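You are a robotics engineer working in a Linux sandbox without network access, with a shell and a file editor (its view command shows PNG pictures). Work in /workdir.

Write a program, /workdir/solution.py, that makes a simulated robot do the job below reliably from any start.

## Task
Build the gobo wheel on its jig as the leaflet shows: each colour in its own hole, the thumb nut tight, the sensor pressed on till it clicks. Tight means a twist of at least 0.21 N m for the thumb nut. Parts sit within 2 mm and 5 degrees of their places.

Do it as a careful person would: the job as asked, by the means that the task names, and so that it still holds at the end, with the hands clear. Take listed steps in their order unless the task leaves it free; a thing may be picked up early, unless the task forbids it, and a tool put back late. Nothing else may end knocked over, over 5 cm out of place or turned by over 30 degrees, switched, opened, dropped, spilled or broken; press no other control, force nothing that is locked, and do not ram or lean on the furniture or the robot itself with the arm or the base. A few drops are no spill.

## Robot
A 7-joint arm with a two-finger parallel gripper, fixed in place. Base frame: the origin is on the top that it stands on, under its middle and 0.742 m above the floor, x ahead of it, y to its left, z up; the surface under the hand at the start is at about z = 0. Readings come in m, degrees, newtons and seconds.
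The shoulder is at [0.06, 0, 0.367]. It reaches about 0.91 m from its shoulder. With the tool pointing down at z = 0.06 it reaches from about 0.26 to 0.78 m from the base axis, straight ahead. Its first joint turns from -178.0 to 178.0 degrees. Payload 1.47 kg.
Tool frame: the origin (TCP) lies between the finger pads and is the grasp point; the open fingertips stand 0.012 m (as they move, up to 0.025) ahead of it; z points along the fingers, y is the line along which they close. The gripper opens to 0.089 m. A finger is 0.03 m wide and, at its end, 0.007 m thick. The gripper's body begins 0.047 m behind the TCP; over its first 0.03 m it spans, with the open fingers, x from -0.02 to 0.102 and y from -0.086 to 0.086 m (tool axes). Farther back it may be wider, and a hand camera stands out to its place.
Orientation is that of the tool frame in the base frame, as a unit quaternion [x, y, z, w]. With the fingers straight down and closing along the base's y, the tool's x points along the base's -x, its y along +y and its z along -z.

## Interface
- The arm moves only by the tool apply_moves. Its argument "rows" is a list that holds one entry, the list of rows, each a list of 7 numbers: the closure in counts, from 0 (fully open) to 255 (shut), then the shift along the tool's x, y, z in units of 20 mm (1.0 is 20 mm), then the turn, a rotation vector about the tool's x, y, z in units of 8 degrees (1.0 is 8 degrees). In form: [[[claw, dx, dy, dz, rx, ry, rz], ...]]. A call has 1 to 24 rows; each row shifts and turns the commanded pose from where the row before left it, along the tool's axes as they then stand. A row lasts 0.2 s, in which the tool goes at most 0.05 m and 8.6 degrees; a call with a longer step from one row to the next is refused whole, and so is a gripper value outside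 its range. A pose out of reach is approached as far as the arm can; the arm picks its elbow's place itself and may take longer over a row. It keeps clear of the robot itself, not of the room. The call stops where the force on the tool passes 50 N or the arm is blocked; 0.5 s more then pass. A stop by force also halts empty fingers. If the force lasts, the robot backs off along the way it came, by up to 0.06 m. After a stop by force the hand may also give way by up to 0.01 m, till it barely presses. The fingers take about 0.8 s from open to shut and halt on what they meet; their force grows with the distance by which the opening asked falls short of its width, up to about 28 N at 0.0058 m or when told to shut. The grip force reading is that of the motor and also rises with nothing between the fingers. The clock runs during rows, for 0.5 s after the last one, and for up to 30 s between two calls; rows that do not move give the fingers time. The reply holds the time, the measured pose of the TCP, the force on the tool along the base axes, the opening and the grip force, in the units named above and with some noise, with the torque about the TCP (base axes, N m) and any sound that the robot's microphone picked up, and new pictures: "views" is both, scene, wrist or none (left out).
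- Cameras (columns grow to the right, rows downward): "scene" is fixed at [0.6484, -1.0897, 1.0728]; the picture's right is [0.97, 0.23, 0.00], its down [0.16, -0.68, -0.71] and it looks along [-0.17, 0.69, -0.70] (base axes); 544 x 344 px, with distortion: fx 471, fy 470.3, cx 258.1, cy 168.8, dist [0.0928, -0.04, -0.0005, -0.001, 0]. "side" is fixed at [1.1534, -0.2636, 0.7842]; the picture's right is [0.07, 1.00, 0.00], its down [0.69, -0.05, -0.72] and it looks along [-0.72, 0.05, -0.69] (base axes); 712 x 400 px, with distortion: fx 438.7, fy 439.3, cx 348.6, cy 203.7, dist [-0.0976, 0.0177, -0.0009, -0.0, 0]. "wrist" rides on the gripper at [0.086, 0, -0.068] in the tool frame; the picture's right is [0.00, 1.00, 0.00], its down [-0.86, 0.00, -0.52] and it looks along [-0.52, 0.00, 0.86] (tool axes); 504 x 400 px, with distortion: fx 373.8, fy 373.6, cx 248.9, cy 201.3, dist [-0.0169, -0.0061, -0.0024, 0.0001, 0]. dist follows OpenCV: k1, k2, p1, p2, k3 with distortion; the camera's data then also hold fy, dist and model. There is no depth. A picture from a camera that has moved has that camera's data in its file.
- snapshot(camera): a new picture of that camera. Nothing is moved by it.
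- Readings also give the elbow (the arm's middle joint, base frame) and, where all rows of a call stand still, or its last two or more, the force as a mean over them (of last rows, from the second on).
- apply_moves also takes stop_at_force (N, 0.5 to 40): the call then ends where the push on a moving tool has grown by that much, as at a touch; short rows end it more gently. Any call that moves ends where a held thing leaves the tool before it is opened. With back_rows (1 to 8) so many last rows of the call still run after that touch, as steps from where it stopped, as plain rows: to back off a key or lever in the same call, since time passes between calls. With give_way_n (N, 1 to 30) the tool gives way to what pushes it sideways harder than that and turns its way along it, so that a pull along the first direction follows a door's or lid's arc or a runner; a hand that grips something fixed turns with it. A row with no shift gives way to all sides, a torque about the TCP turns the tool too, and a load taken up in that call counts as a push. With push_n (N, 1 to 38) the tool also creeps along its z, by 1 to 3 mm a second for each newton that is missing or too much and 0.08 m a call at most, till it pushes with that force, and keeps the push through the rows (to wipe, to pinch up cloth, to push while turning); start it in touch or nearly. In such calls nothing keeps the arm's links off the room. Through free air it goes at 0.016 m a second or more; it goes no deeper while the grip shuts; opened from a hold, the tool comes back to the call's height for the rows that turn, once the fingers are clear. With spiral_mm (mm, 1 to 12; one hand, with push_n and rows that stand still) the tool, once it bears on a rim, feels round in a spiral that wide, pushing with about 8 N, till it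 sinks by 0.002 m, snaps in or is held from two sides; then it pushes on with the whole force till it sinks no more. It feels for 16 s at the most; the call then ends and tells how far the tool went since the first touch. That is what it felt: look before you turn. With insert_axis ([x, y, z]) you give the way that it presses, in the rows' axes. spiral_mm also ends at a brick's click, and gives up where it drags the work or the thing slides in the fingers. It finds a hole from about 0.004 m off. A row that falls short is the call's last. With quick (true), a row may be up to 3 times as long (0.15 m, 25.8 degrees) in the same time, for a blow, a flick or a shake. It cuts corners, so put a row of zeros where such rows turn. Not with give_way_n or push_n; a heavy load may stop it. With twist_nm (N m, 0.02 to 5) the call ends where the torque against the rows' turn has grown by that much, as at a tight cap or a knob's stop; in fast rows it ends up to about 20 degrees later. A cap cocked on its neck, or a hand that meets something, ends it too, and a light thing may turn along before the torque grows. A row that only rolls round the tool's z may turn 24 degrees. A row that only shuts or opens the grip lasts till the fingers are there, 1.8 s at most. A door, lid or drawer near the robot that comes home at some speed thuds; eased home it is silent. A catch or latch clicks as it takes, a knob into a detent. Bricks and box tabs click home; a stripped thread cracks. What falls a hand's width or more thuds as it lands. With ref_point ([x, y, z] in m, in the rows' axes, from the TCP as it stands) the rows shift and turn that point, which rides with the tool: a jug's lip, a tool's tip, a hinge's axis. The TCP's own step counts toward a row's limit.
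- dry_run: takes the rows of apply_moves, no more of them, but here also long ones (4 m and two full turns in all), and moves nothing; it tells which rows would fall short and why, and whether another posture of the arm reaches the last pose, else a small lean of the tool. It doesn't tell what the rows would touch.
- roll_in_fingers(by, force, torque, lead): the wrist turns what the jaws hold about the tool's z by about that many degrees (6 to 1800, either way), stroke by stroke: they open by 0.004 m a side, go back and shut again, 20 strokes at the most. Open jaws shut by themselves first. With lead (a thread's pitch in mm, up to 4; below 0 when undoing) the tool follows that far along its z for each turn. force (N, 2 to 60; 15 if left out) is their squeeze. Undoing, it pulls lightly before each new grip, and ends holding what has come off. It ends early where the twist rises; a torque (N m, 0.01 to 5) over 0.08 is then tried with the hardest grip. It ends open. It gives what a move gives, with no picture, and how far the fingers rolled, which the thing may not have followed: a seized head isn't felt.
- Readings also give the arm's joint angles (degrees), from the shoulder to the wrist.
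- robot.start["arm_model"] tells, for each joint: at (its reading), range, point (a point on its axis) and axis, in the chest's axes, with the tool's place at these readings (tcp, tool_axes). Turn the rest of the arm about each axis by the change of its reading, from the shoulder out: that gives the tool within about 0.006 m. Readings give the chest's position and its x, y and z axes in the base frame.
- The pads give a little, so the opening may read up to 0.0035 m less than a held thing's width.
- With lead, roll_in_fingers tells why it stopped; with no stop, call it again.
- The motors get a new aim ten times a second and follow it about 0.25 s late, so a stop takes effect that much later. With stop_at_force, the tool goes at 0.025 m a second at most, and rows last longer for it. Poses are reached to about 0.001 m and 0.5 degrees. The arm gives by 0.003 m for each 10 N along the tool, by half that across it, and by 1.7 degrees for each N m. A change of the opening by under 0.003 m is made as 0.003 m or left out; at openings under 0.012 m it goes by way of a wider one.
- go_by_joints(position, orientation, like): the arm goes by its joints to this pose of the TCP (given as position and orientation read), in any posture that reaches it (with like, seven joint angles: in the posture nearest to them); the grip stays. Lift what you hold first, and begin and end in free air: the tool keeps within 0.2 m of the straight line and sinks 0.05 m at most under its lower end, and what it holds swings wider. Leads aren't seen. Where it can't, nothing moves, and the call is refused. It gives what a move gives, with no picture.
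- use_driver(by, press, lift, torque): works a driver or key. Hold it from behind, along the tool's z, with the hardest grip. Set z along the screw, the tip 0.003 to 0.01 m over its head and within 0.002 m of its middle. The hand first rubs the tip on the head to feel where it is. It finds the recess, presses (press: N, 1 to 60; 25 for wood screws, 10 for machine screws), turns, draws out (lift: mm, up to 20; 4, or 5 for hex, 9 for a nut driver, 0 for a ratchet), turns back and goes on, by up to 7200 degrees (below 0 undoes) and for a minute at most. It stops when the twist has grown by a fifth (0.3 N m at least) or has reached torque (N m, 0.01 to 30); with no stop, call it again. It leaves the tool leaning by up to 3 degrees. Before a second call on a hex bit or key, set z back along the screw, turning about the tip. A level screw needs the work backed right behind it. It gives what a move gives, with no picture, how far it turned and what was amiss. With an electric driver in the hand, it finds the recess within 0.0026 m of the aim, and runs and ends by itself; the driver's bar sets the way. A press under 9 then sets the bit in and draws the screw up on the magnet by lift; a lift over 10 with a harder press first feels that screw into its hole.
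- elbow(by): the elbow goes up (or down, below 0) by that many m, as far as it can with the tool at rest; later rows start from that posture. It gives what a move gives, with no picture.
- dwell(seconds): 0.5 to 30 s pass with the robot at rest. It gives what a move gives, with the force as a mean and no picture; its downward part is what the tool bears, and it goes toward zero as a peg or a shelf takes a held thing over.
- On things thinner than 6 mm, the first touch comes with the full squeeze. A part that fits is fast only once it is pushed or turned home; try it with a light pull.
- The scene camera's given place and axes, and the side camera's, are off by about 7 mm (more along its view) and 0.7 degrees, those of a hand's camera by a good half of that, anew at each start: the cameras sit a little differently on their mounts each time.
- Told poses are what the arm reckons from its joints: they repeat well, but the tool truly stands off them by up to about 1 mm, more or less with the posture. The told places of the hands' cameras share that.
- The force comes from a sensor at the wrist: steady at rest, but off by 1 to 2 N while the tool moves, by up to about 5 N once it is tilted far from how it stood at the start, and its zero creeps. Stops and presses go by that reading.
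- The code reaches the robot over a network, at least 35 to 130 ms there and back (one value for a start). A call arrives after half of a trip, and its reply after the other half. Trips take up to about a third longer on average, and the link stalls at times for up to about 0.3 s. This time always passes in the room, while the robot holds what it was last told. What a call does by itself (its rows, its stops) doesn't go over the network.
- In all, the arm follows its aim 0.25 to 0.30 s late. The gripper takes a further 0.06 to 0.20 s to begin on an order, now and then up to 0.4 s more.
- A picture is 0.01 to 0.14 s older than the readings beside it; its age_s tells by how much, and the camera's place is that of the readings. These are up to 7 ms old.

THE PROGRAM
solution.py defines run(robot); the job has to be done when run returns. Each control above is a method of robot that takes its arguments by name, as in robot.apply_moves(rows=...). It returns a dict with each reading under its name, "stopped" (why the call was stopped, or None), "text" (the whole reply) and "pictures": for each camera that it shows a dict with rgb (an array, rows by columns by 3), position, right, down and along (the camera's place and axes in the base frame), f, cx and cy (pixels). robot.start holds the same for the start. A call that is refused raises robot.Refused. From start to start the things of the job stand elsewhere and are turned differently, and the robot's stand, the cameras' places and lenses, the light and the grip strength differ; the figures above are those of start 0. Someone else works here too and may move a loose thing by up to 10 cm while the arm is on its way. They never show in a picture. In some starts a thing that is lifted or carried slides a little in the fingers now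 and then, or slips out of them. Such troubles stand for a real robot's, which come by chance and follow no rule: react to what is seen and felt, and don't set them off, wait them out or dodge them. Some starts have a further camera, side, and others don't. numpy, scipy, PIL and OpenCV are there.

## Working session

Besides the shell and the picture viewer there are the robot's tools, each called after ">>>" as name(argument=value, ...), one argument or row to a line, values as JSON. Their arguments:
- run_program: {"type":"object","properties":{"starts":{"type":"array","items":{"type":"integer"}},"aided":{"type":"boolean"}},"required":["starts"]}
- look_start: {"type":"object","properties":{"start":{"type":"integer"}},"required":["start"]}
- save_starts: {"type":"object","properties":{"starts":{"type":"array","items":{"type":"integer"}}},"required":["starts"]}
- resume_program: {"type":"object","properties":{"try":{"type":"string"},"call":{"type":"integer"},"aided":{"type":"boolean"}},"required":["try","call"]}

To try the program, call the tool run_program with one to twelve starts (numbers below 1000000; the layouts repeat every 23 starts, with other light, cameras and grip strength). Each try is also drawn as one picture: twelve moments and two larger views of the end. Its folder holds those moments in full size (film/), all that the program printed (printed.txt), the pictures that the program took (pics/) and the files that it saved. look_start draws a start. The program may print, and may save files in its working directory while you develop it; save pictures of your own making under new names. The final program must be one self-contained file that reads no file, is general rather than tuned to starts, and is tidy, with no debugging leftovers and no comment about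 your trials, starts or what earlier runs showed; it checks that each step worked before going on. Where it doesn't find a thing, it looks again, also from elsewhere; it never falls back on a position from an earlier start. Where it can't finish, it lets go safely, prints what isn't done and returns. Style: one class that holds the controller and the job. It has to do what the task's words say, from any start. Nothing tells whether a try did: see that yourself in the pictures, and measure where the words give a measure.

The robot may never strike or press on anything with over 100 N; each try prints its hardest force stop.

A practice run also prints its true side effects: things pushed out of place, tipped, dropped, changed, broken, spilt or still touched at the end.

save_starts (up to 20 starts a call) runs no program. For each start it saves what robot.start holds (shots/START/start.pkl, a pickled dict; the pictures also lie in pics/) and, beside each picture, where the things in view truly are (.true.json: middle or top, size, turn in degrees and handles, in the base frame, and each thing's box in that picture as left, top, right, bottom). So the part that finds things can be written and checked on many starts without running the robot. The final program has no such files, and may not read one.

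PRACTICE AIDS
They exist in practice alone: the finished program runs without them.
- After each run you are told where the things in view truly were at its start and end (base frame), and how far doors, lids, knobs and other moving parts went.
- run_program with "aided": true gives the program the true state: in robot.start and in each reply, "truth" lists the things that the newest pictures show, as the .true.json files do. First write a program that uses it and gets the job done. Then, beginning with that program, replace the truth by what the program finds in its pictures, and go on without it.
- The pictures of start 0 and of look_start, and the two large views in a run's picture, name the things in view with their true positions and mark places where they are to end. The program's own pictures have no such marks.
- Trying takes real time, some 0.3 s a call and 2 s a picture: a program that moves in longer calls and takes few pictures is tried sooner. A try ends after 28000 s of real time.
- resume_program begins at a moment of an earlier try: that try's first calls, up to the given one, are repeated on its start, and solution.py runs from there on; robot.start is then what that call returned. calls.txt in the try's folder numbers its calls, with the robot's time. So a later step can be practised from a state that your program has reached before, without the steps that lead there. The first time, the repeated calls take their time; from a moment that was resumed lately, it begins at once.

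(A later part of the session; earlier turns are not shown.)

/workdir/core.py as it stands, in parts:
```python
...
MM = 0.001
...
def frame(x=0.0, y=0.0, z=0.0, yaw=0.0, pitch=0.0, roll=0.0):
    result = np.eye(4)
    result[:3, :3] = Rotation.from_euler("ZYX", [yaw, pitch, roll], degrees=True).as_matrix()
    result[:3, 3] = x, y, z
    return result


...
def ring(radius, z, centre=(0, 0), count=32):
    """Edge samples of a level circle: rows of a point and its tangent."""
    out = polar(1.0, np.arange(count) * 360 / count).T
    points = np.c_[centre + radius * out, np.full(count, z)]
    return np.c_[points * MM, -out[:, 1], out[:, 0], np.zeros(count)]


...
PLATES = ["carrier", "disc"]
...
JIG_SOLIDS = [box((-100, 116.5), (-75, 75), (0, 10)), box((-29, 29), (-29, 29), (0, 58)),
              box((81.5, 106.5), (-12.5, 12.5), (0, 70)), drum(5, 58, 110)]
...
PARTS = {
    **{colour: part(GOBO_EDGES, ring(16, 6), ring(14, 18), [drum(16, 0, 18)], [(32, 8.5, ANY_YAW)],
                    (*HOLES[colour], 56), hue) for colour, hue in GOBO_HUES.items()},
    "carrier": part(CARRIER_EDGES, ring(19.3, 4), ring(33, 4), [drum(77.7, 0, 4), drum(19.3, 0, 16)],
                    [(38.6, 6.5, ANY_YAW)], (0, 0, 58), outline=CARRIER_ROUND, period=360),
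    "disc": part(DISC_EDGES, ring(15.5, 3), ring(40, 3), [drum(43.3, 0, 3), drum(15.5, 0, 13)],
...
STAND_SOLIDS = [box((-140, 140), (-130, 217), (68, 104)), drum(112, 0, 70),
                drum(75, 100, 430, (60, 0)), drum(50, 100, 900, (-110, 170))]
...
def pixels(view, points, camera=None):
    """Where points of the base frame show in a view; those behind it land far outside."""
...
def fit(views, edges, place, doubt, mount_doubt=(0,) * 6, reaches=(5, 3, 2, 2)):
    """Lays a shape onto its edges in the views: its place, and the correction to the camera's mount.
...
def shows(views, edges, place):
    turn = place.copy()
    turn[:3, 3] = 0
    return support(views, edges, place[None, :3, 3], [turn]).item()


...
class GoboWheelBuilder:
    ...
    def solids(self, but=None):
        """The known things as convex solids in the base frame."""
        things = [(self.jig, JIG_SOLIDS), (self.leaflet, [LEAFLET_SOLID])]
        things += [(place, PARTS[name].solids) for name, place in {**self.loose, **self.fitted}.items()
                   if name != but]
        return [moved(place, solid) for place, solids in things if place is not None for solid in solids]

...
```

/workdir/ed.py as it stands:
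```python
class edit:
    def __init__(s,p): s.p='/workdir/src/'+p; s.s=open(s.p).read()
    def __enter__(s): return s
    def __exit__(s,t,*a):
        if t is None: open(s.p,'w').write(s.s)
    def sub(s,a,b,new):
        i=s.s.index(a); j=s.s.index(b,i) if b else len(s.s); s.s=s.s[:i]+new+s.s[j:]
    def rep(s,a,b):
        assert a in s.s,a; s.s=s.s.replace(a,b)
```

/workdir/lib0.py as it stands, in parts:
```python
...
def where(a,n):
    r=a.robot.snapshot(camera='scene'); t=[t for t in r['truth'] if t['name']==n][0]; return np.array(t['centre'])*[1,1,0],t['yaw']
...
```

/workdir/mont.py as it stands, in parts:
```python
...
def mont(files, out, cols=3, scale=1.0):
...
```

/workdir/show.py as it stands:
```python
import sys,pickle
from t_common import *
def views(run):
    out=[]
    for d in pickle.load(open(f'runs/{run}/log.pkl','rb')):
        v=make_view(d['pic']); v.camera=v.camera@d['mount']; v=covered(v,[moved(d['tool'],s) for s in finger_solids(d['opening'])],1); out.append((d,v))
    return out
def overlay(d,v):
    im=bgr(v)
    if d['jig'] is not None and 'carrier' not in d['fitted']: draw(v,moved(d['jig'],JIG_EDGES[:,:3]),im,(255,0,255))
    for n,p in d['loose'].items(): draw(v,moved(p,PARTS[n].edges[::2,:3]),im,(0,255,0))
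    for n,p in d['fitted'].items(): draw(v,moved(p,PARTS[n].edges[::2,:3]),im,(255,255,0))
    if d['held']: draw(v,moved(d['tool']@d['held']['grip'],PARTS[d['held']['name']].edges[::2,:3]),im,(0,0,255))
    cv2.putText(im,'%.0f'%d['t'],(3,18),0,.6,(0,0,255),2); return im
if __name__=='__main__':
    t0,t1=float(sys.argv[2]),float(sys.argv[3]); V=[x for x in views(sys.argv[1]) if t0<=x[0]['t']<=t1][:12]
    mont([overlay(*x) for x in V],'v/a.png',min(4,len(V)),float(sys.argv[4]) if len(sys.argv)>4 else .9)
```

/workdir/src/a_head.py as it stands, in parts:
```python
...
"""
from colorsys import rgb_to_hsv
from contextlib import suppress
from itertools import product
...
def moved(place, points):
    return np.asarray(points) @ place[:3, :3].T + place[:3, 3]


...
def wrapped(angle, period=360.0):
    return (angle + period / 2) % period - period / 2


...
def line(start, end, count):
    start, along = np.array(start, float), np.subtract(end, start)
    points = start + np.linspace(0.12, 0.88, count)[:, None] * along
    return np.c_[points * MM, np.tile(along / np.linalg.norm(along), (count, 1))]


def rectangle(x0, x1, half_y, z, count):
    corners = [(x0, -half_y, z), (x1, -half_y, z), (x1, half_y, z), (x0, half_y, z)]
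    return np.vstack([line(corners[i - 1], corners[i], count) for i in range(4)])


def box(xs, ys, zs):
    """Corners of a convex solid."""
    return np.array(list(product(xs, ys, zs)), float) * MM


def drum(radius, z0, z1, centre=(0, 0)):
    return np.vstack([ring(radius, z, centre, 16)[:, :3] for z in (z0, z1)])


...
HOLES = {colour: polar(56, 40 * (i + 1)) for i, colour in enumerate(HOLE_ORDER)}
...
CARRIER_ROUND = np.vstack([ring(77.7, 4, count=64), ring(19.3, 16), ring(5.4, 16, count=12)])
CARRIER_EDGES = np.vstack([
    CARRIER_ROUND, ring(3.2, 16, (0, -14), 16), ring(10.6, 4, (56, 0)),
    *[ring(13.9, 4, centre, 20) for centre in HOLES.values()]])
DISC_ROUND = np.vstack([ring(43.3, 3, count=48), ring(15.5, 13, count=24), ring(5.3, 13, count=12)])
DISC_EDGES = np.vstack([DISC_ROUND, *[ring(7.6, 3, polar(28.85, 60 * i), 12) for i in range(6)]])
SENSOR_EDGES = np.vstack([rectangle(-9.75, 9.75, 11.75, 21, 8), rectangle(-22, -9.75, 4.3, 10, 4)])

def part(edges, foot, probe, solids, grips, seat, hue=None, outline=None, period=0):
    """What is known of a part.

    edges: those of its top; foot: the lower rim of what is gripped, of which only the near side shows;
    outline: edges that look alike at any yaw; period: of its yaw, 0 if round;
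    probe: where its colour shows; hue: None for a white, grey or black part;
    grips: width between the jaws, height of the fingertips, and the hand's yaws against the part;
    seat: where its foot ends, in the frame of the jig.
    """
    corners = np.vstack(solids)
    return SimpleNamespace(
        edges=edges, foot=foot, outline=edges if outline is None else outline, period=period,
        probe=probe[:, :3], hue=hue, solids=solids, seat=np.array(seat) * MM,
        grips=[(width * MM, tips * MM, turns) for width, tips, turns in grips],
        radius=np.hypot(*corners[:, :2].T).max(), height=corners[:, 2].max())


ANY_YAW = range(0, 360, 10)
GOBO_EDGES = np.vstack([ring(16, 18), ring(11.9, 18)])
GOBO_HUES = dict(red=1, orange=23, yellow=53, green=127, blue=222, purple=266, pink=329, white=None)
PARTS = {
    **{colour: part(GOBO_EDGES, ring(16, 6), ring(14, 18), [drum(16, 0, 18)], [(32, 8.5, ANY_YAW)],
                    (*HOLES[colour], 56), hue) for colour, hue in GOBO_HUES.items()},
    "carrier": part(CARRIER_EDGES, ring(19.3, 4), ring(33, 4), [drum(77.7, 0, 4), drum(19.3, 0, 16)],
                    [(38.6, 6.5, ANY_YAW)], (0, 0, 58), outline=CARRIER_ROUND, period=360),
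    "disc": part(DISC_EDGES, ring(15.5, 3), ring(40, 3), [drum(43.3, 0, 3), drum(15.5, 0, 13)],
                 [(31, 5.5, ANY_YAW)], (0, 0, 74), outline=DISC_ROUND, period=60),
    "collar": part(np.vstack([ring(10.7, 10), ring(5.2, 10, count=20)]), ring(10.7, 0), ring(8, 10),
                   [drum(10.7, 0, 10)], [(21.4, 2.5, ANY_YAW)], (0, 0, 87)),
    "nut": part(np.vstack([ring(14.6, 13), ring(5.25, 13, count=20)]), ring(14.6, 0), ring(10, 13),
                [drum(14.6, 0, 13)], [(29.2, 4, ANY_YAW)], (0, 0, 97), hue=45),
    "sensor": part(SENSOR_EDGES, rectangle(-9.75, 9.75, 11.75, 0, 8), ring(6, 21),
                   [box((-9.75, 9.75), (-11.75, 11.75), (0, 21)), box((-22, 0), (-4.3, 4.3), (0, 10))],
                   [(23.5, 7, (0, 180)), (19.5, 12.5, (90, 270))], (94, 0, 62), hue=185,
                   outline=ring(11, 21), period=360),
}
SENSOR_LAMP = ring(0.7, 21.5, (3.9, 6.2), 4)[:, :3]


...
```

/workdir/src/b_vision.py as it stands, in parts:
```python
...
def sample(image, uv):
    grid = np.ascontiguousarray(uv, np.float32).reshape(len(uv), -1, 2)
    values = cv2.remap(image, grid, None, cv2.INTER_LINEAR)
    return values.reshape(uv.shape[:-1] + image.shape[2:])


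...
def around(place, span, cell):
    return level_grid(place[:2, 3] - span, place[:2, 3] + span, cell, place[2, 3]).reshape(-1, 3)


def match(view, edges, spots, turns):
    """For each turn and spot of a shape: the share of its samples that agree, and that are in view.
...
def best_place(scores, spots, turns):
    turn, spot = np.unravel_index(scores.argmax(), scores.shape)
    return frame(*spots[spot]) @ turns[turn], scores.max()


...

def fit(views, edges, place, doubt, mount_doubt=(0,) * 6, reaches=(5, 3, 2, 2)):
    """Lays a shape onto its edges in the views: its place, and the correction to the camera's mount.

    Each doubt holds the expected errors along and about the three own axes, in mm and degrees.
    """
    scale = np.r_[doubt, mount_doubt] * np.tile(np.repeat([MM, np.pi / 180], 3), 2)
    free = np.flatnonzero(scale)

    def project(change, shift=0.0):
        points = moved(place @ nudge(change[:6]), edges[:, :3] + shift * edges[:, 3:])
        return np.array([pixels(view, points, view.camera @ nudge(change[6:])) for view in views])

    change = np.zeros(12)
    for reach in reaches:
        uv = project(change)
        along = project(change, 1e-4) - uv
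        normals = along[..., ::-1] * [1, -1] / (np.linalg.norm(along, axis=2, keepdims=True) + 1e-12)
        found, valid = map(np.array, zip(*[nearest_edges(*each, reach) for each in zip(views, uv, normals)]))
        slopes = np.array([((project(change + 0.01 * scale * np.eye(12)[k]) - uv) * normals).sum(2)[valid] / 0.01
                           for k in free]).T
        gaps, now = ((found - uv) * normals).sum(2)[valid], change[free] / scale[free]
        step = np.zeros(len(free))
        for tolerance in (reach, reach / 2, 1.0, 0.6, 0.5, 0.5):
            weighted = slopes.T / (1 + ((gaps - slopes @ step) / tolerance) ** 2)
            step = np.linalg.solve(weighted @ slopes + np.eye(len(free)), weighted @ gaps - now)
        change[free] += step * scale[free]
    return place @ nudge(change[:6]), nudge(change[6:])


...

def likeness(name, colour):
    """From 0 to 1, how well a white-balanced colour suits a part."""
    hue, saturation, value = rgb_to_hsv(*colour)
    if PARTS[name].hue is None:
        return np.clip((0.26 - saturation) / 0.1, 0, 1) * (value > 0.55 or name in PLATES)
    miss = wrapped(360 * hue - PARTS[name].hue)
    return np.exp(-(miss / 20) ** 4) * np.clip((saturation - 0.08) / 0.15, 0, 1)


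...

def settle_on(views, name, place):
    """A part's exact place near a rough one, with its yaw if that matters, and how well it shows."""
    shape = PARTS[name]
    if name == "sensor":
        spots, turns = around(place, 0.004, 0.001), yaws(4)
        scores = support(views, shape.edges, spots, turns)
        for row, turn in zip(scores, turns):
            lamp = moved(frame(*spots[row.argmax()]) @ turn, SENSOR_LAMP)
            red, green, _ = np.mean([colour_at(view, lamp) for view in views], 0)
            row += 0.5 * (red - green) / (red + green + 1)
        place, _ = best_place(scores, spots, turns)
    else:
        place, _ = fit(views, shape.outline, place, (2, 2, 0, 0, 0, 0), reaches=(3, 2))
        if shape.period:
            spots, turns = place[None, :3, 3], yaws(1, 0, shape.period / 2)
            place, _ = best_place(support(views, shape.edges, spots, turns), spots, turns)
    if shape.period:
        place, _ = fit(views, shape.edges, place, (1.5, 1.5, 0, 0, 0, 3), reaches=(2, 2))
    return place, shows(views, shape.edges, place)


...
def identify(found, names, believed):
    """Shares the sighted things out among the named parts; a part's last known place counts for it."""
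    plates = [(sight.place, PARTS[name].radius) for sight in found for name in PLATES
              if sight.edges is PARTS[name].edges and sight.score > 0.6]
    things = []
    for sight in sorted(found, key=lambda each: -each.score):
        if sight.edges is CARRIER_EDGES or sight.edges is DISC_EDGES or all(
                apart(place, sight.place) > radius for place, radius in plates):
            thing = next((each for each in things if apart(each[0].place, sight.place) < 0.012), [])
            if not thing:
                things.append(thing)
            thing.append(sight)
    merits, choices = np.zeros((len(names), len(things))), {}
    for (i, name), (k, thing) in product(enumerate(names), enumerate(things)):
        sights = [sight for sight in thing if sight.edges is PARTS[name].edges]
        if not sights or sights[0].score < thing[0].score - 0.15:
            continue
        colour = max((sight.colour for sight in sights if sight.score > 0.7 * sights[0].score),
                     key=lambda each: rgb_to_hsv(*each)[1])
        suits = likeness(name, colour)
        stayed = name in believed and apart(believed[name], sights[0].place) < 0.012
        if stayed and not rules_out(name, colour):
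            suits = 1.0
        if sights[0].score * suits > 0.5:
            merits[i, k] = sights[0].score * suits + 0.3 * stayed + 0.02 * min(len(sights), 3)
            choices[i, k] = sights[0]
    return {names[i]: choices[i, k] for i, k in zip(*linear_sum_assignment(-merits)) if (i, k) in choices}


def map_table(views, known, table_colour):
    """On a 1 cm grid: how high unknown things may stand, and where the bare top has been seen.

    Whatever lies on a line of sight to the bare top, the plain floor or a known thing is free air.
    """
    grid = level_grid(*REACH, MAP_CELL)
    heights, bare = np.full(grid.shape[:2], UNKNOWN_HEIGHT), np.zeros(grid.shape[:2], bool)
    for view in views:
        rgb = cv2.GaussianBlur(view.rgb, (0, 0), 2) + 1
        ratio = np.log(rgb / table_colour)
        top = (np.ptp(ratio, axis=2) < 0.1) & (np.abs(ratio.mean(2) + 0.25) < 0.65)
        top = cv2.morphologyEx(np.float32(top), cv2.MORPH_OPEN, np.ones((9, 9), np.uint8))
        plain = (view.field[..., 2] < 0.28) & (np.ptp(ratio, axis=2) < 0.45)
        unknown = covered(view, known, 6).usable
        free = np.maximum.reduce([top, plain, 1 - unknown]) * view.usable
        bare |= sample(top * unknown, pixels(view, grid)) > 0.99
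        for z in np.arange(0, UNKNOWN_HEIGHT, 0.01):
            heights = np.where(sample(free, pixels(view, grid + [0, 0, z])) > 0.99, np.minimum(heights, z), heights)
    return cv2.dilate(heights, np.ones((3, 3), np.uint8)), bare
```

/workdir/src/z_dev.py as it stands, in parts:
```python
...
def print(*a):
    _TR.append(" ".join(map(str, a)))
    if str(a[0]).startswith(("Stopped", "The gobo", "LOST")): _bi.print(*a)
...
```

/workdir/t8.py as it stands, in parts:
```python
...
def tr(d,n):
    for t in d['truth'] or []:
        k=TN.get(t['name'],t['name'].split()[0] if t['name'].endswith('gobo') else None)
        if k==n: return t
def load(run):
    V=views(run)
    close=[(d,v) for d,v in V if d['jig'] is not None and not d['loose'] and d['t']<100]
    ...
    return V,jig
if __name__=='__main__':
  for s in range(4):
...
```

View /workdir/v/a.png

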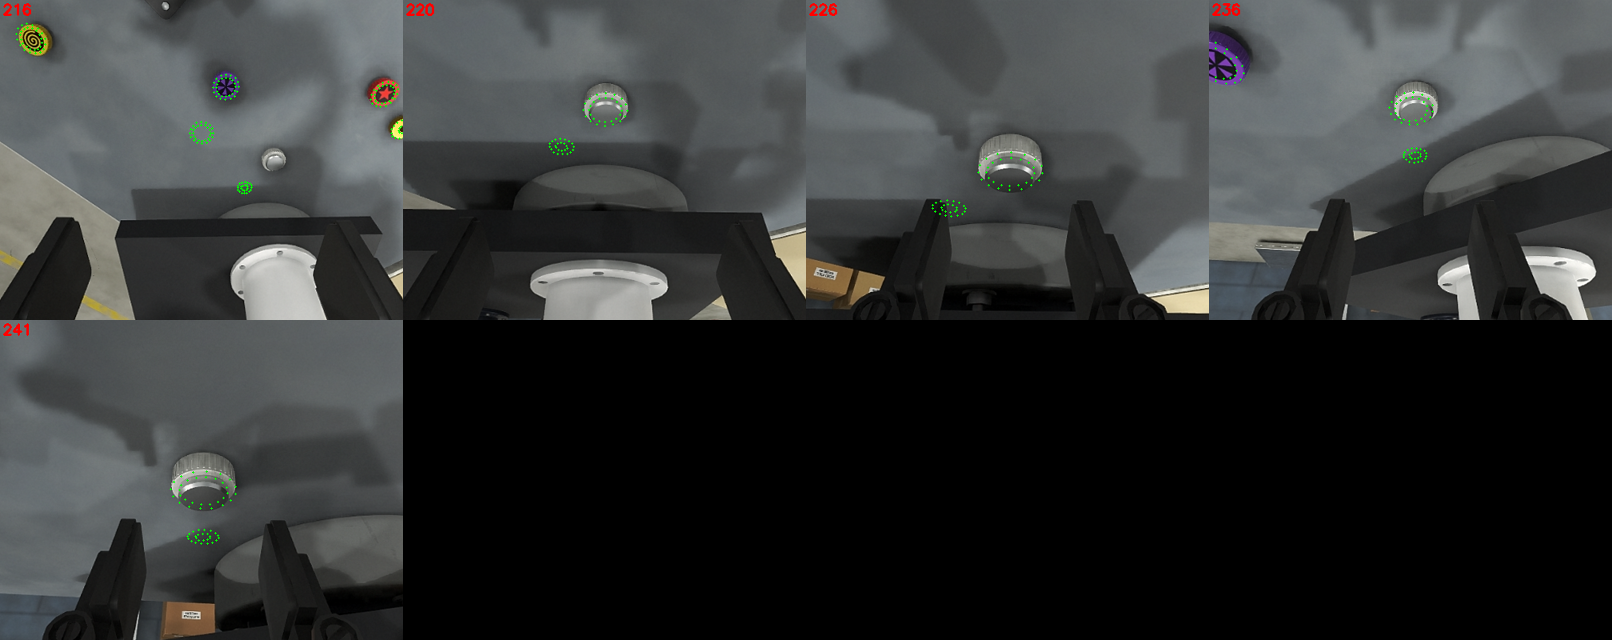

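```bash
cd /workdir && cat > drops.py <<'P'
from t8 import *
import glob
def drops():
    out=[]
    for run in sorted(glob.glob('runs/014_*')):
        V=views(run[5:]); notes={}
        for d,v in V:
            if d['note']: notes.setdefault(d['note'],[]).append((d,v))
        for n,dv in notes.items():
            ts=[tr(d,n) for d,v in dv if tr(d,n)]
            if ts: out.append((run[14:],n,dv,ts[-1]))
    return out
if __name__=='__main__':
    ims=[]
    for s,n,dv,t in drops():
        if t['tilt']>15 and n not in PLATES or (n,s) in (('red','6'),('yellow','3')):
            for d,v in dv[:3]:
                u=pixels(v,np.array([t['centre']]))[0].round().astype(int)
                im=cv2.copyMakeBorder(bgr(v),200,200,200,200,0)[u[1]+200-36:u[1]+200+36,u[0]+200-36:u[0]+200+36]
                if im.shape[:2]!=(72,72): im=np.zeros((72,72,3),np.uint8)
                im=cv2.resize(im,None,fx=2.4,fy=2.4,interpolation=cv2.INTER_CUBIC); cv2.putText(im,f"{s} {n} {t['tilt']}",(2,12),0,.45,(0,255,255),1); ims.append(im)
    mont(ims,'v/a.png',9,1)
P
python3 drops.py; grep -h "LOST\|left the tool" runs/01[234]*/trace.txt | cut -c1-150
```

```text
   STOPPED stopped in row 7: the held thing left the tool; the commanded pose is now the measured one 378.2
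LOST yellow
   STOPPED stopped in row 15: the held thing left the tool; the commanded pose is now the measured one 678.6
LOST sensor 678.6 [ 0.4938 -0.1638  0.1304] stopped in row 15: the held thing left the tool; the commanded pose is now the measured one
   STOPPED stopped in row 8: the held thing left the tool; the commanded pose is now the measured one 169.8
LOST orange 169.8 [ 0.5997 -0.2183  0.1898] stopped in row 8: the held thing left the tool; the commanded pose is now the measured one
   STOPPED stopped in row 4: the held thing left the tool; the commanded pose is now the measured one 537.1
LOST nut 537.1 [ 0.4536 -0.2231  0.1595] stopped in row 4: the held thing left the tool; the commanded pose is now the measured one
   STOPPED stopped in row 3: the held thing left the tool; the commanded pose is now the measured one 175.1
LOST real disc 
LOST real disc disc was not found
LOST real white white could not be gripped
LOST real collar there is no room to take collar
LOST real sensor sensor was not found
   STOPPED stopped in row 4: the held thing left the tool; the commanded pose is now the measured one 208.4
LOST white 208.4 [0.2468 0.0981 0.0682] stopped in row 4: the held thing left the tool; the commanded pose is now the measured one
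```

View /workdir/v/a.png

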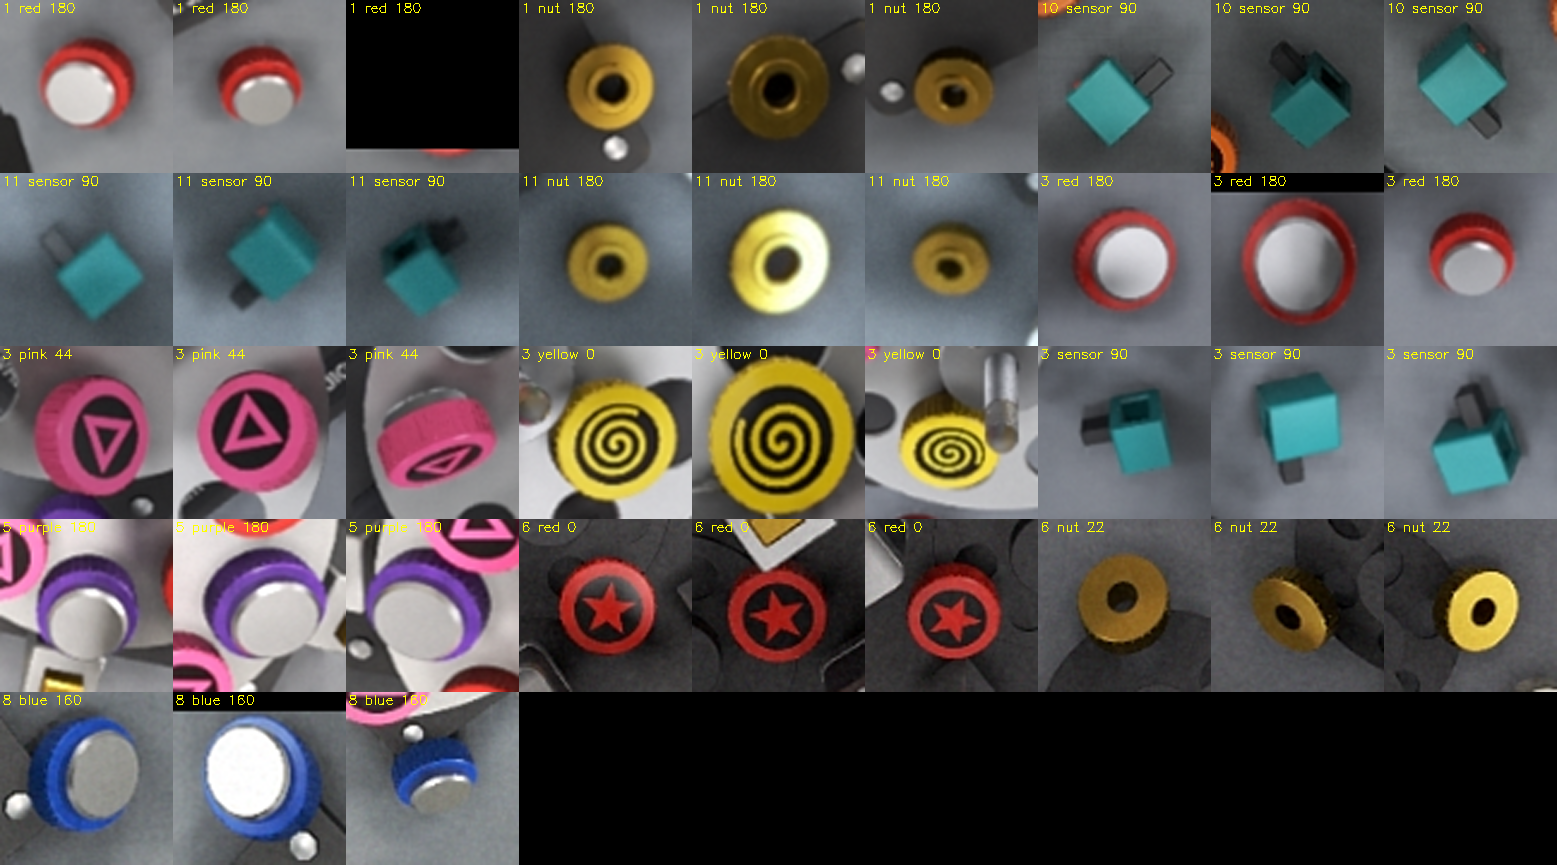

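```bash
cd /workdir && cat > t12.py <<'P'
from drops import *
D=drops(); pickle.dump(D,open('drops.pkl','wb'))
for s,n,dv,t in D:
    if t['tilt']==180 and n in('nut','red'):
        vs=[v for d,v in dv]; c=np.array(t['centre']); base=round(c[2]*1000-PARTS[n].height*500)
        p=frame(*c[:2],base*MM)
        E=ring(5.25,13) if n=='nut' else ring(13.4,18)
        p,_=fit(vs,E,p,(2,2,0,0,0,0))
        rs=np.arange(4,18,.25); zs=np.arange(0,20,.5)
        S=np.array([[shows(vs,ring(r,z),p) for r in rs] for z in zs],np.float32)
        pk=np.argwhere((S==cv2.dilate(S,np.ones((7,5),np.uint8)))&(S>.3))
        print(s,n,base,[(rs[j],zs[i],round(float(S[i,j]),2)) for i,j in pk])
ims=[]
for s,n,dv,t in D:
    if n=='sensor' and t['tilt']==90 and s in('10','3'):
        print(t)
        for d,v in dv:
            u=pixels(v,np.array([t['centre']]))[0].round().astype(int)
            im=cv2.copyMakeBorder(bgr(v),200,200,200,200,0)[u[1]+200-30:u[1]+200+30,u[0]+200-30:u[0]+200+30]
            ims.append(cv2.resize(im,None,fx=5,fy=5,interpolation=cv2.INTER_CUBIC))
mont(ims,'v/a.png',4,1)
P
python3 t12.py
```

```text
1 red 0 [(np.float64(17.75), np.float64(6.0), 0.56), (np.float64(17.25), np.float64(13.0), 0.75), (np.float64(12.25), np.float64(17.0), 0.74)]
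1 nut 8 [(np.float64(7.5), np.float64(0.0), 0.31), (np.float64(8.25), np.float64(8.5), 0.43), (np.float64(15.25), np.float64(9.5), 0.88), (np.float64(5.0), np.float64(12.5), 0.93), (np.float64(9.75), np.float64(16.5), 0.35)]
11 nut 0 [(np.float64(15.0), np.float64(10.0), 0.96), (np.float64(5.25), np.float64(12.5), 0.96)]
3 red 0 [(np.float64(14.25), np.float64(0.0), 0.47), (np.float64(17.0), np.float64(12.5), 0.78), (np.float64(14.25), np.float64(17.0), 0.75), (np.float64(12.25), np.float64(17.5), 0.8)]
{'name': 'index sensor', 'centre': [0.554, -0.074, 0.012], 'size': [0.032, 0.024, 0.022], 'yaw': 122.0, 'tilt': 90, 'foot_top_z': [0.0, 0.024]}
{'name': 'index sensor', 'centre': [0.256, -0.047, 0.012], 'size': [0.032, 0.024, 0.022], 'yaw': -88.0, 'tilt': 90, 'foot_top_z': [0.0, 0.024]}
```

View /workdir/v/a.png

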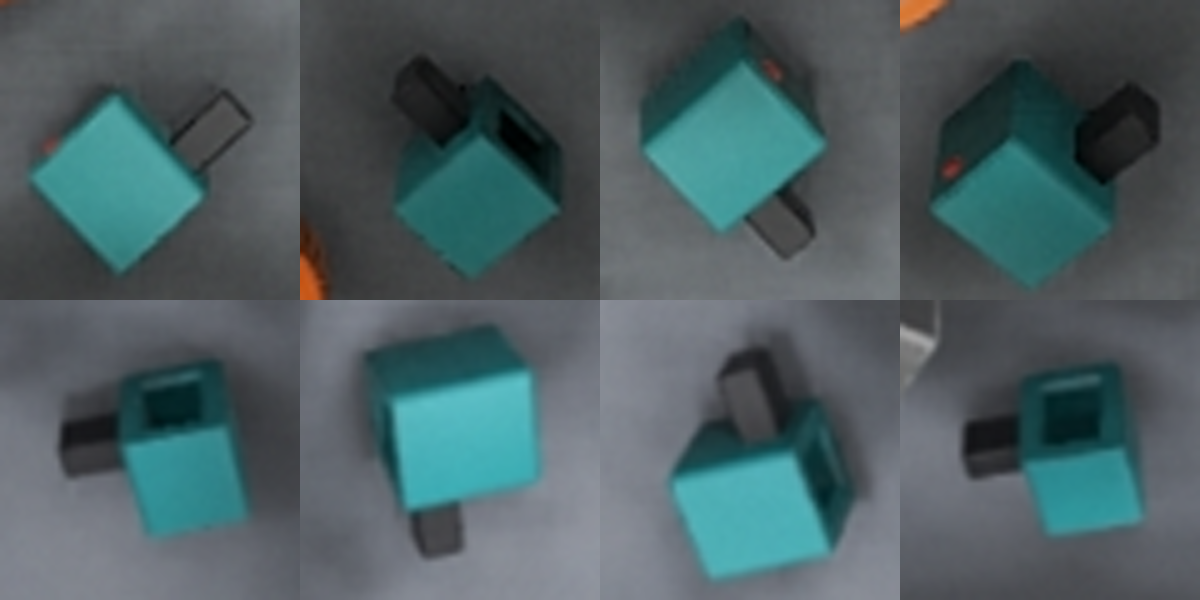

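```bash
cd /workdir && cp -r src src_bak3 && python3 - <<'P'
from ed import *
with edit('a_head.py') as e:
    e.rep('''def part(edges, foot, probe, solids, grips, seat, hue=None, outline=None, period=0):
    """What is known of a part.

    edges: those of its top; foot: the lower rim of what is gripped, of which only the near side shows;
''','''SENSOR_UNDER = np.vstack([
    rectangle(-5.2, 5.2, 7.2, 0, 3), rectangle(-22, -9.75, 4.3, 2.5, 3),
    *[line((x, y, 0), (x, y, 21), 6) for x, y in product((-9.75, 9.75), (-11.75, 11.75))]])


def part(edges, foot, under, probe, solids, grips, seat, hue=None, outline=None, period=0):
    """What is known of a part.

    edges: those of its top; foot: the lower rim of what is gripped; under: those that show once it has fallen;
''')
    e.rep('''        edges=edges, foot=foot, outline=edges if outline is None else outline, period=period,
''','''        edges=edges, foot=foot, rims=np.vstack([edges, foot, *under]),
        outline=edges if outline is None else outline, period=period,
''')
    e.sub('PARTS = {','SENSOR_LAMP','''PARTS = {
    **{colour: part(GOBO_EDGES, ring(16, 6), [ring(12.8, 0)], ring(14, 18), [drum(16, 6, 18), drum(13.4, 0, 6)],
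                    [(32, 8.5, ANY_YAW)], (*HOLES[colour], 56), hue) for colour, hue in GOBO_HUES.items()},
    "carrier": part(CARRIER_EDGES, ring(19.3, 4), [], ring(33, 4), [drum(77.7, 0, 4), drum(19.3, 0, 16)],
                    [(38.6, 6.5, ANY_YAW)], (0, 0, 58), outline=CARRIER_ROUND, period=360),
    "disc": part(DISC_EDGES, ring(15.5, 3), [], ring(40, 3), [drum(43.3, 0, 3), drum(15.5, 0, 13)],
                 [(31, 5.5, ANY_YAW)], (0, 0, 74), outline=DISC_ROUND, period=60),
    "collar": part(np.vstack([ring(10.7, 10), ring(5.2, 10, count=20)]), ring(10.7, 0), [ring(5.2, 0, count=20)],
                   ring(8, 10), [drum(10.7, 0, 10)], [(21.4, 2.5, ANY_YAW)], (0, 0, 87)),
    "nut": part(np.vstack([ring(14.6, 13), ring(5.25, 13, count=20)]), ring(14.6, 3),
                [ring(8.2, 0), ring(5.25, 0, count=20)], ring(10, 13), [drum(14.6, 3, 13), drum(8.2, 0, 3)],
                [(29.2, 4, ANY_YAW)], (0, 0, 97), hue=45),
    "sensor": part(SENSOR_EDGES, rectangle(-9.75, 9.75, 11.75, 0, 8), [SENSOR_UNDER], ring(6, 21),
                   [box((-9.75, 9.75), (-11.75, 11.75), (0, 21)), box((-22, 0), (-4.3, 4.3), (2.5, 10))],
                   [(23.5, 7, (0, 180)), (19.5, 12.5, (90, 270))], (94, 0, 62), hue=185,
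                   outline=ring(11, 21), period=360),
}
''')
    e.rep("from colorsys import rgb_to_hsv\n","")
with edit('b_vision.py') as e:
    e.sub('def likeness','def settle_on','''def hsv(colours):
    flat = cv2.cvtColor(np.float32(colours).reshape(-1, 1, 3), cv2.COLOR_RGB2HSV)
    return np.moveaxis(flat.reshape(np.shape(colours)), -1, 0)


def likeness(name, colours):
    """From 0 to 1, how well white-balanced colours suit a part."""
    hue, saturation, value = hsv(colours)
    if PARTS[name].hue is None:
        return np.clip((0.26 - saturation) / 0.1, 0, 1) * ((value > 0.55) | (name in PLATES))
    return np.exp(-(wrapped(hue - PARTS[name].hue) / 20) ** 4) * np.clip((saturation - 0.08) / 0.15, 0, 1)


def rules_out(name, colour):
    """Whether a colour clearly belongs to another part; glare and deep shade leave that open."""
    return hsv(colour)[1] > 0.35 and likeness(name, colour) < 0.3


''')
    e.rep("rgb_to_hsv(*each)[1]","hsv(each)[1]")
    e.rep("reaches=(5, 3, 2, 2)):","reaches=(5, 3, 2, 2), visible=True):")
    e.rep("for each in zip(views, uv, normals)]))\n","for each in zip(views, uv, normals)]))\n        valid &= visible\n")
    e.rep('''def map_table(''','''def in_sight(points, eye, solids, slack=0.0006):
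    """Which points have a line to the eye that cuts no deeper than the slack into any of the solids."""
    free = np.ones(len(points), bool)
    for corners in solids:
        planes = ConvexHull(corners).equations
        rates = (eye - points) @ planes[:, :3].T
        crossings = -(points @ planes[:, :3].T + planes[:, 3] + slack) / np.where(rates, rates, 1e-12)
        free &= np.where(rates < 0, crossings, 0).max(1) >= np.where(rates < 0, 1, crossings).min(1)
    return free


def attitudes(name):
    """A spread of the turns in which a part may come to rest."""
    shape = PARTS[name]
    if name == "sensor":
        lying = [frame(pitch=pitch, roll=roll) for pitch, roll in
                 [*product(range(-60, 61, 30), range(0, 360, 90)), (90, 0), (-90, 0)]]
        return [frame(yaw=yaw) @ each for each in lying for yaw in range(0, 360, 15)]
    leans = range(0, 49, 8) if name in PLATES else range(0, 181, 18)
    return [frame(yaw=yaw, pitch=lean) for lean in leans for yaw in np.linspace(
        0, 360, 1 + int(shape.radius / 0.0008 * np.sin(np.radians(lean))), endpoint=False)]


def rests_at(views, name, place, edges, solids):
    """A fallen part's exact place near a rough one, and how well it shows."""
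    for reaches in ((5, 3), (3, 2)):
        hiding = solids + [moved(place, each) for each in PARTS[name].solids]
        visible = np.array([in_sight(moved(place, edges[:, :3]), view.camera[:3, 3], hiding) for view in views])
        place, _ = fit(views, edges, place, (3, 3, 3, 10, 10, 10), reaches=reaches, visible=visible)
    turn = frame(*-place[:3, 3]) @ place
    agree, seen = np.sum([np.ravel(match(view, edges[shown], place[None, :3, 3], [turn])) * shown.sum()
                          for view, shown in zip(views, visible) if shown.any()] or [[0, 0]], 0)
    return place, agree / max(seen, len(edges))


def find_fallen(views, name, near, span, white, solids):
    """The place of a part that lies in any attitude within that span of a point, and how well it shows."""
    shape = PARTS[name]
    middle = frame(z=shape.height / 2)
    cell = 0.003
    spots = np.vstack([around(frame(*near[:2], z), span, cell) for z in np.arange(0.005, 0.095, cell)])
    sums = np.zeros((2, len(spots)))
    for view in views:
        tint = cv2.GaussianBlur(np.float32(likeness(name, view.rgb / white)), (0, 0), 8) * view.field[..., 2]
        sums += sample(np.dstack([tint, np.ones_like(tint)]) * view.usable[..., None],
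                       pixels(view, spots)[:len(spots) // 1].reshape(-1, 1, 2)).reshape(-1, 2).T
    return spots, sums


def map_table(''')
    e.rep('''    grid = np.ascontiguousarray(uv, np.float32).reshape(len(uv), -1, 2)
    values = cv2.remap(image, grid, None, cv2.INTER_LINEAR)
    return values.reshape(uv.shape[:-1] + image.shape[2:])''','''    count = uv.size // 2
    grid = np.resize(np.float32(uv), (count // 256 + 1, 256, 2))
    values = cv2.remap(image, grid, None, cv2.INTER_LINEAR)
    return values.reshape(-1, *image.shape[2:])[:count].reshape(uv.shape[:-1] + image.shape[2:])''')
P
cat > t13.py <<'P'
from t8 import *
D=pickle.load(open('drops.pkl','rb'))
ims=[]
for s,n,dv,t in D:
    if n in('white','collar'):
        for d,v in dv[:2]:
            L=likeness(n,v.rgb/d['white'])
            im=bgr(v); u=pixels(v,np.array([t['centre']]))[0].round().astype(int)
            im[...,2]=np.maximum(im[...,2],L*255); im[...,0]*=(L<.5)
            cv2.circle(im,tuple(map(int,u)),30,(0,255,0),1); cv2.putText(im,f"{s} {n}",(2,22),0,.8,(0,255,255),2); ims.append(im)
mont(ims[:15],'v/a.png',5,.6)
P
python3 t13.py
```

```text
(no output)
```

View /workdir/v/a.png

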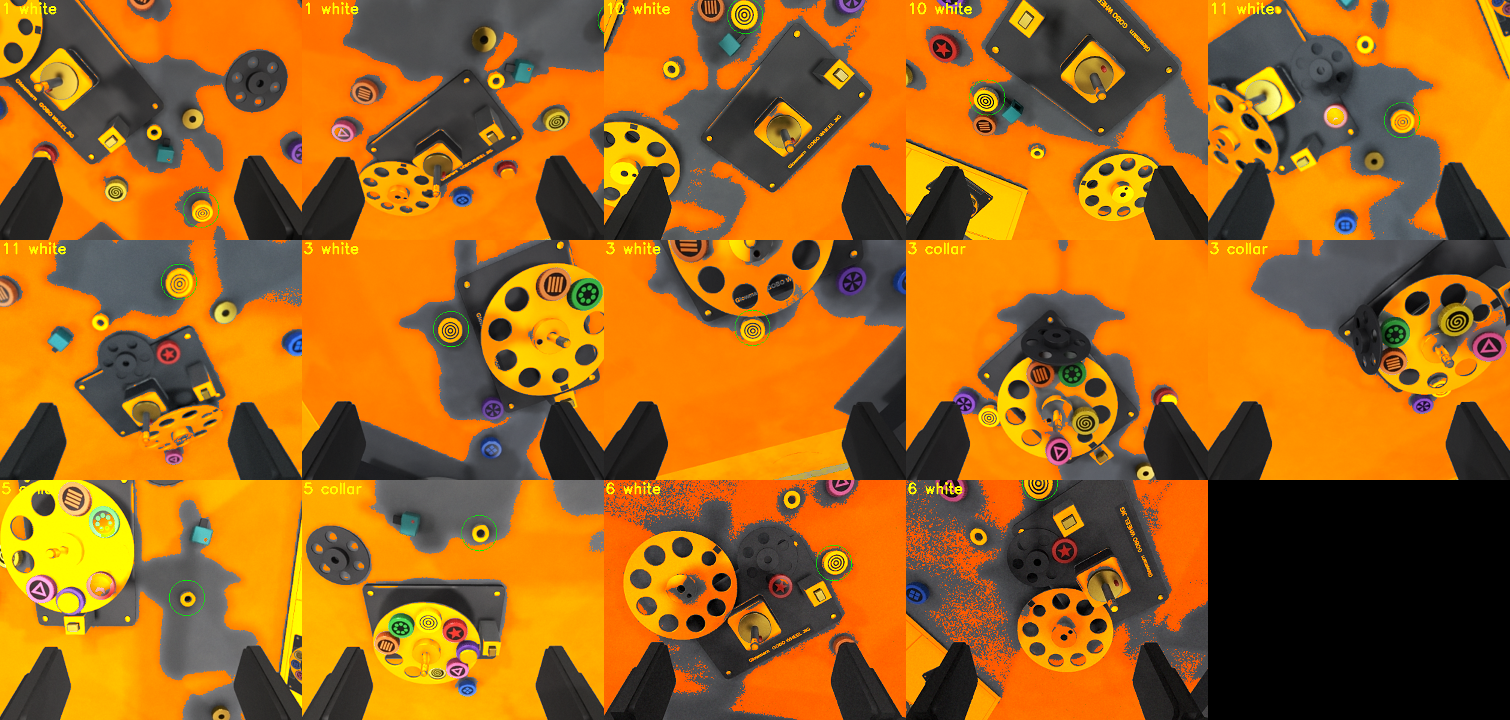

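```bash
cd /workdir && python3 - <<'P'
from ed import *
with edit('b_vision.py') as e:
    e.sub('def find_fallen','def map_table','''def clearance(points, solids):
    """Roughly how far each point is from the table and the solids."""
    hulls = (ConvexHull(corners).equations for corners in solids)
    return np.min([points[:, 2], *((points @ planes[:, :3].T + planes[:, 3]).max(1) for planes in hulls)], 0)


def find_fallen(views, name, near, span, white, solids):
    """The place of a part that lies in any attitude within that span of a point, and how well it shows."""
    shape = PARTS[name]
    middle = frame(z=shape.height / 2)
    spots = np.vstack([around(frame(*near[:2], z), span, 0.003) for z in np.arange(0.005, 0.1, 0.003)])
    room = clearance(spots, solids)
    spots = spots[(room > 0.002) & (room < min(shape.radius, 0.04) + 0.003)]
    clear, cue = [], 0.0
    for view in views:
        uv = pixels(view, spots)
        clear.append(sample(view.usable, uv) * in_sight(spots, view.camera[:3, 3], solids))
        tint = cv2.GaussianBlur(np.float32(likeness(name, view.rgb / white)), (0, 0), 10)
        cue = cue + clear[-1] * sample(tint * view.field[..., 2], uv)
    cue = cue / np.maximum(np.sum(clear, 0), 2)
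    kept = np.argsort(-cue)[:6000]
    kept = kept[cue[kept] > 0.3 * cue.max()]
    spots, turns = spots[kept], attitudes(name)

    edges = shape.rims - [0, 0, shape.height / 2, 0, 0, 0]
    own = [corners - middle[:3, 3] for corners in shape.solids]
    agree, seen = np.zeros((2, len(turns), len(spots)))
    for view, shown in zip(views, clear):
        soft = SimpleNamespace(**{**vars(view), "field": cv2.GaussianBlur(view.field, (0, 0), 1.5)})
        for k, turn in enumerate(turns):
            eye = (view.camera[:3, 3] - spots.mean(0)) @ turn[:3, :3]
            found = match(soft, edges[::2][in_sight(edges[::2, :3], eye, own)], spots, [turn])
            agree[k] += found[0][0] * shown[kept]
            seen[k] += found[1][0] * shown[kept]
    scores = agree / np.maximum(seen, 2)
    options = []
    for _ in range(25):
        place, score = best_place(scores, spots, turns)
        options.append((*rests_at(views, name, place @ np.linalg.inv(middle), shape.rims, solids), score))
        alike = [np.trace(place[:3, :3].T @ turn[:3, :3]) > 2.6 if name == "sensor" else place[:3, 2] @ turn[:3, 2] > 0.9 for turn in turns]
        scores[np.ix_(alike, np.linalg.norm(spots - place[:3, 3], axis=1) < 0.007)] = -1
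    return sorted(options, key=lambda option: -option[1])


''')
P
cat > t14.py <<'P'
from t8 import *
D=pickle.load(open('drops.pkl','rb'))
def mid(n,p): return moved(p,[-.0062 if n=='sensor' else 0,0,PARTS[n].height/2])
def one(a):
    s,n,dv,t=a; cv2.setNumThreads(1)
    d=dv[-1][0]; vs=[v for _,v in dv]
    sol=STAND_SOLIDS+[moved(d['jig'],x) for x in JIG_SOLIDS]+[moved(p,x) for k,p in {**d['loose'],**d['fitted']}.items() if k!=n for x in PARTS[k].solids]
    c=np.array(t['centre']); near=c+np.r_[np.random.default_rng(1).uniform(-.06,.06,2),0]
    t0=time.process_time(); O=find_fallen(vs,n,near,.14,d['white'],sol)
    def desc(o): return "e%.0f t%.0f s%.2f c%.2f"%(np.linalg.norm(mid(n,o[0])-c)*1000,np.degrees(np.arccos(np.clip(o[0][2,2],-1,1))),o[1],o[2])
    other=[o for o in O if np.linalg.norm(mid(n,o[0])-mid(n,O[0][0]))>.008 or o[0][:3,2]@O[0][0][:3,2]<.8]
    return f"{s:>2} {n:7} z{c[2]*1000:.0f} tilt{t['tilt']:3} | {desc(O[0])} | {desc(other[0]) if other else ''} | {time.process_time()-t0:.0f}s"
if __name__=='__main__':
    from multiprocessing import Pool
    sel=[a for a in D if len(sys.argv)<2 or a[1] in sys.argv[1:]]
    for r in Pool(2).imap(one,sel): print(r,flush=True)
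P
OMP_NUM_THREADS=1 timeout 550 python3 t14.py
```

```text
 1 carrier z14 tilt  4 | e1 t3 s0.88 c0.29 | e11 t7 s0.34 c0.21 | 90s
 1 disc    z7 tilt  0 | e198 t54 s0.60 c0.49 | e202 t53 s0.57 c0.47 | 52s
 1 sensor  z11 tilt  0 | e1 t1 s0.66 c0.27 | e9 t90 s0.58 c0.39 | 32s
 1 red     z9 tilt180 | e1 t177 s0.78 c0.47 | e5 t11 s0.74 c0.56 | 14s
 1 white   z9 tilt  0 | e1 t3 s0.84 c0.67 | e4 t171 s0.77 c0.65 | 26s
 1 nut     z15 tilt180 | e2 t5 s0.82 c0.57 | e0 t176 s0.69 c0.54 | 18s
10 carrier z20 tilt  9 | e1 t9 s0.71 c0.35 | e9 t13 s0.39 c0.30 | 87s/workdir/core.py:601: RuntimeWarning: Mean of empty slice.
  eye = (view.camera[:3, 3] - spots.mean(0)) @ turn[:3, :3]
numpy/_core/_methods.py:136: RuntimeWarning: invalid value encountered in divide
  ret = um.true_divide(
multiprocessing.pool.RemoteTraceback: 
"""
Traceback (most recent call last):
  File "/workdir/t14.py", line 9, in one
    t0=time.process_time(); O=find_fallen(vs,n,near,.14,d['white'],sol)
                              ~~~~~~~~~~~^^^^^^^^^^^^^^^^^^^^^^^^^^^^^^
  File "/workdir/core.py", line 608, in find_fallen
    place, score = best_place(scores, spots, turns)
                   ~~~~~~~~~~^^^^^^^^^^^^^^^^^^^^^^
  File "/workdir/core.py", line 281, in best_place
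    turn, spot = np.unravel_index(scores.argmax(), scores.shape)
                                  ~~~~~~~~~~~~~^^
ValueError: attempt to get argmax of an empty sequence
"""

The above exception was the direct cause of the following exception:

Traceback (most recent call last):
  File "/workdir/t14.py", line 16, in <module>
    for r in Pool(2).imap(one,sel): print(r,flush=True)
             ~~~~~~~~~~~~^^^^^^^^^
ValueError: attempt to get argmax of an empty sequence
```

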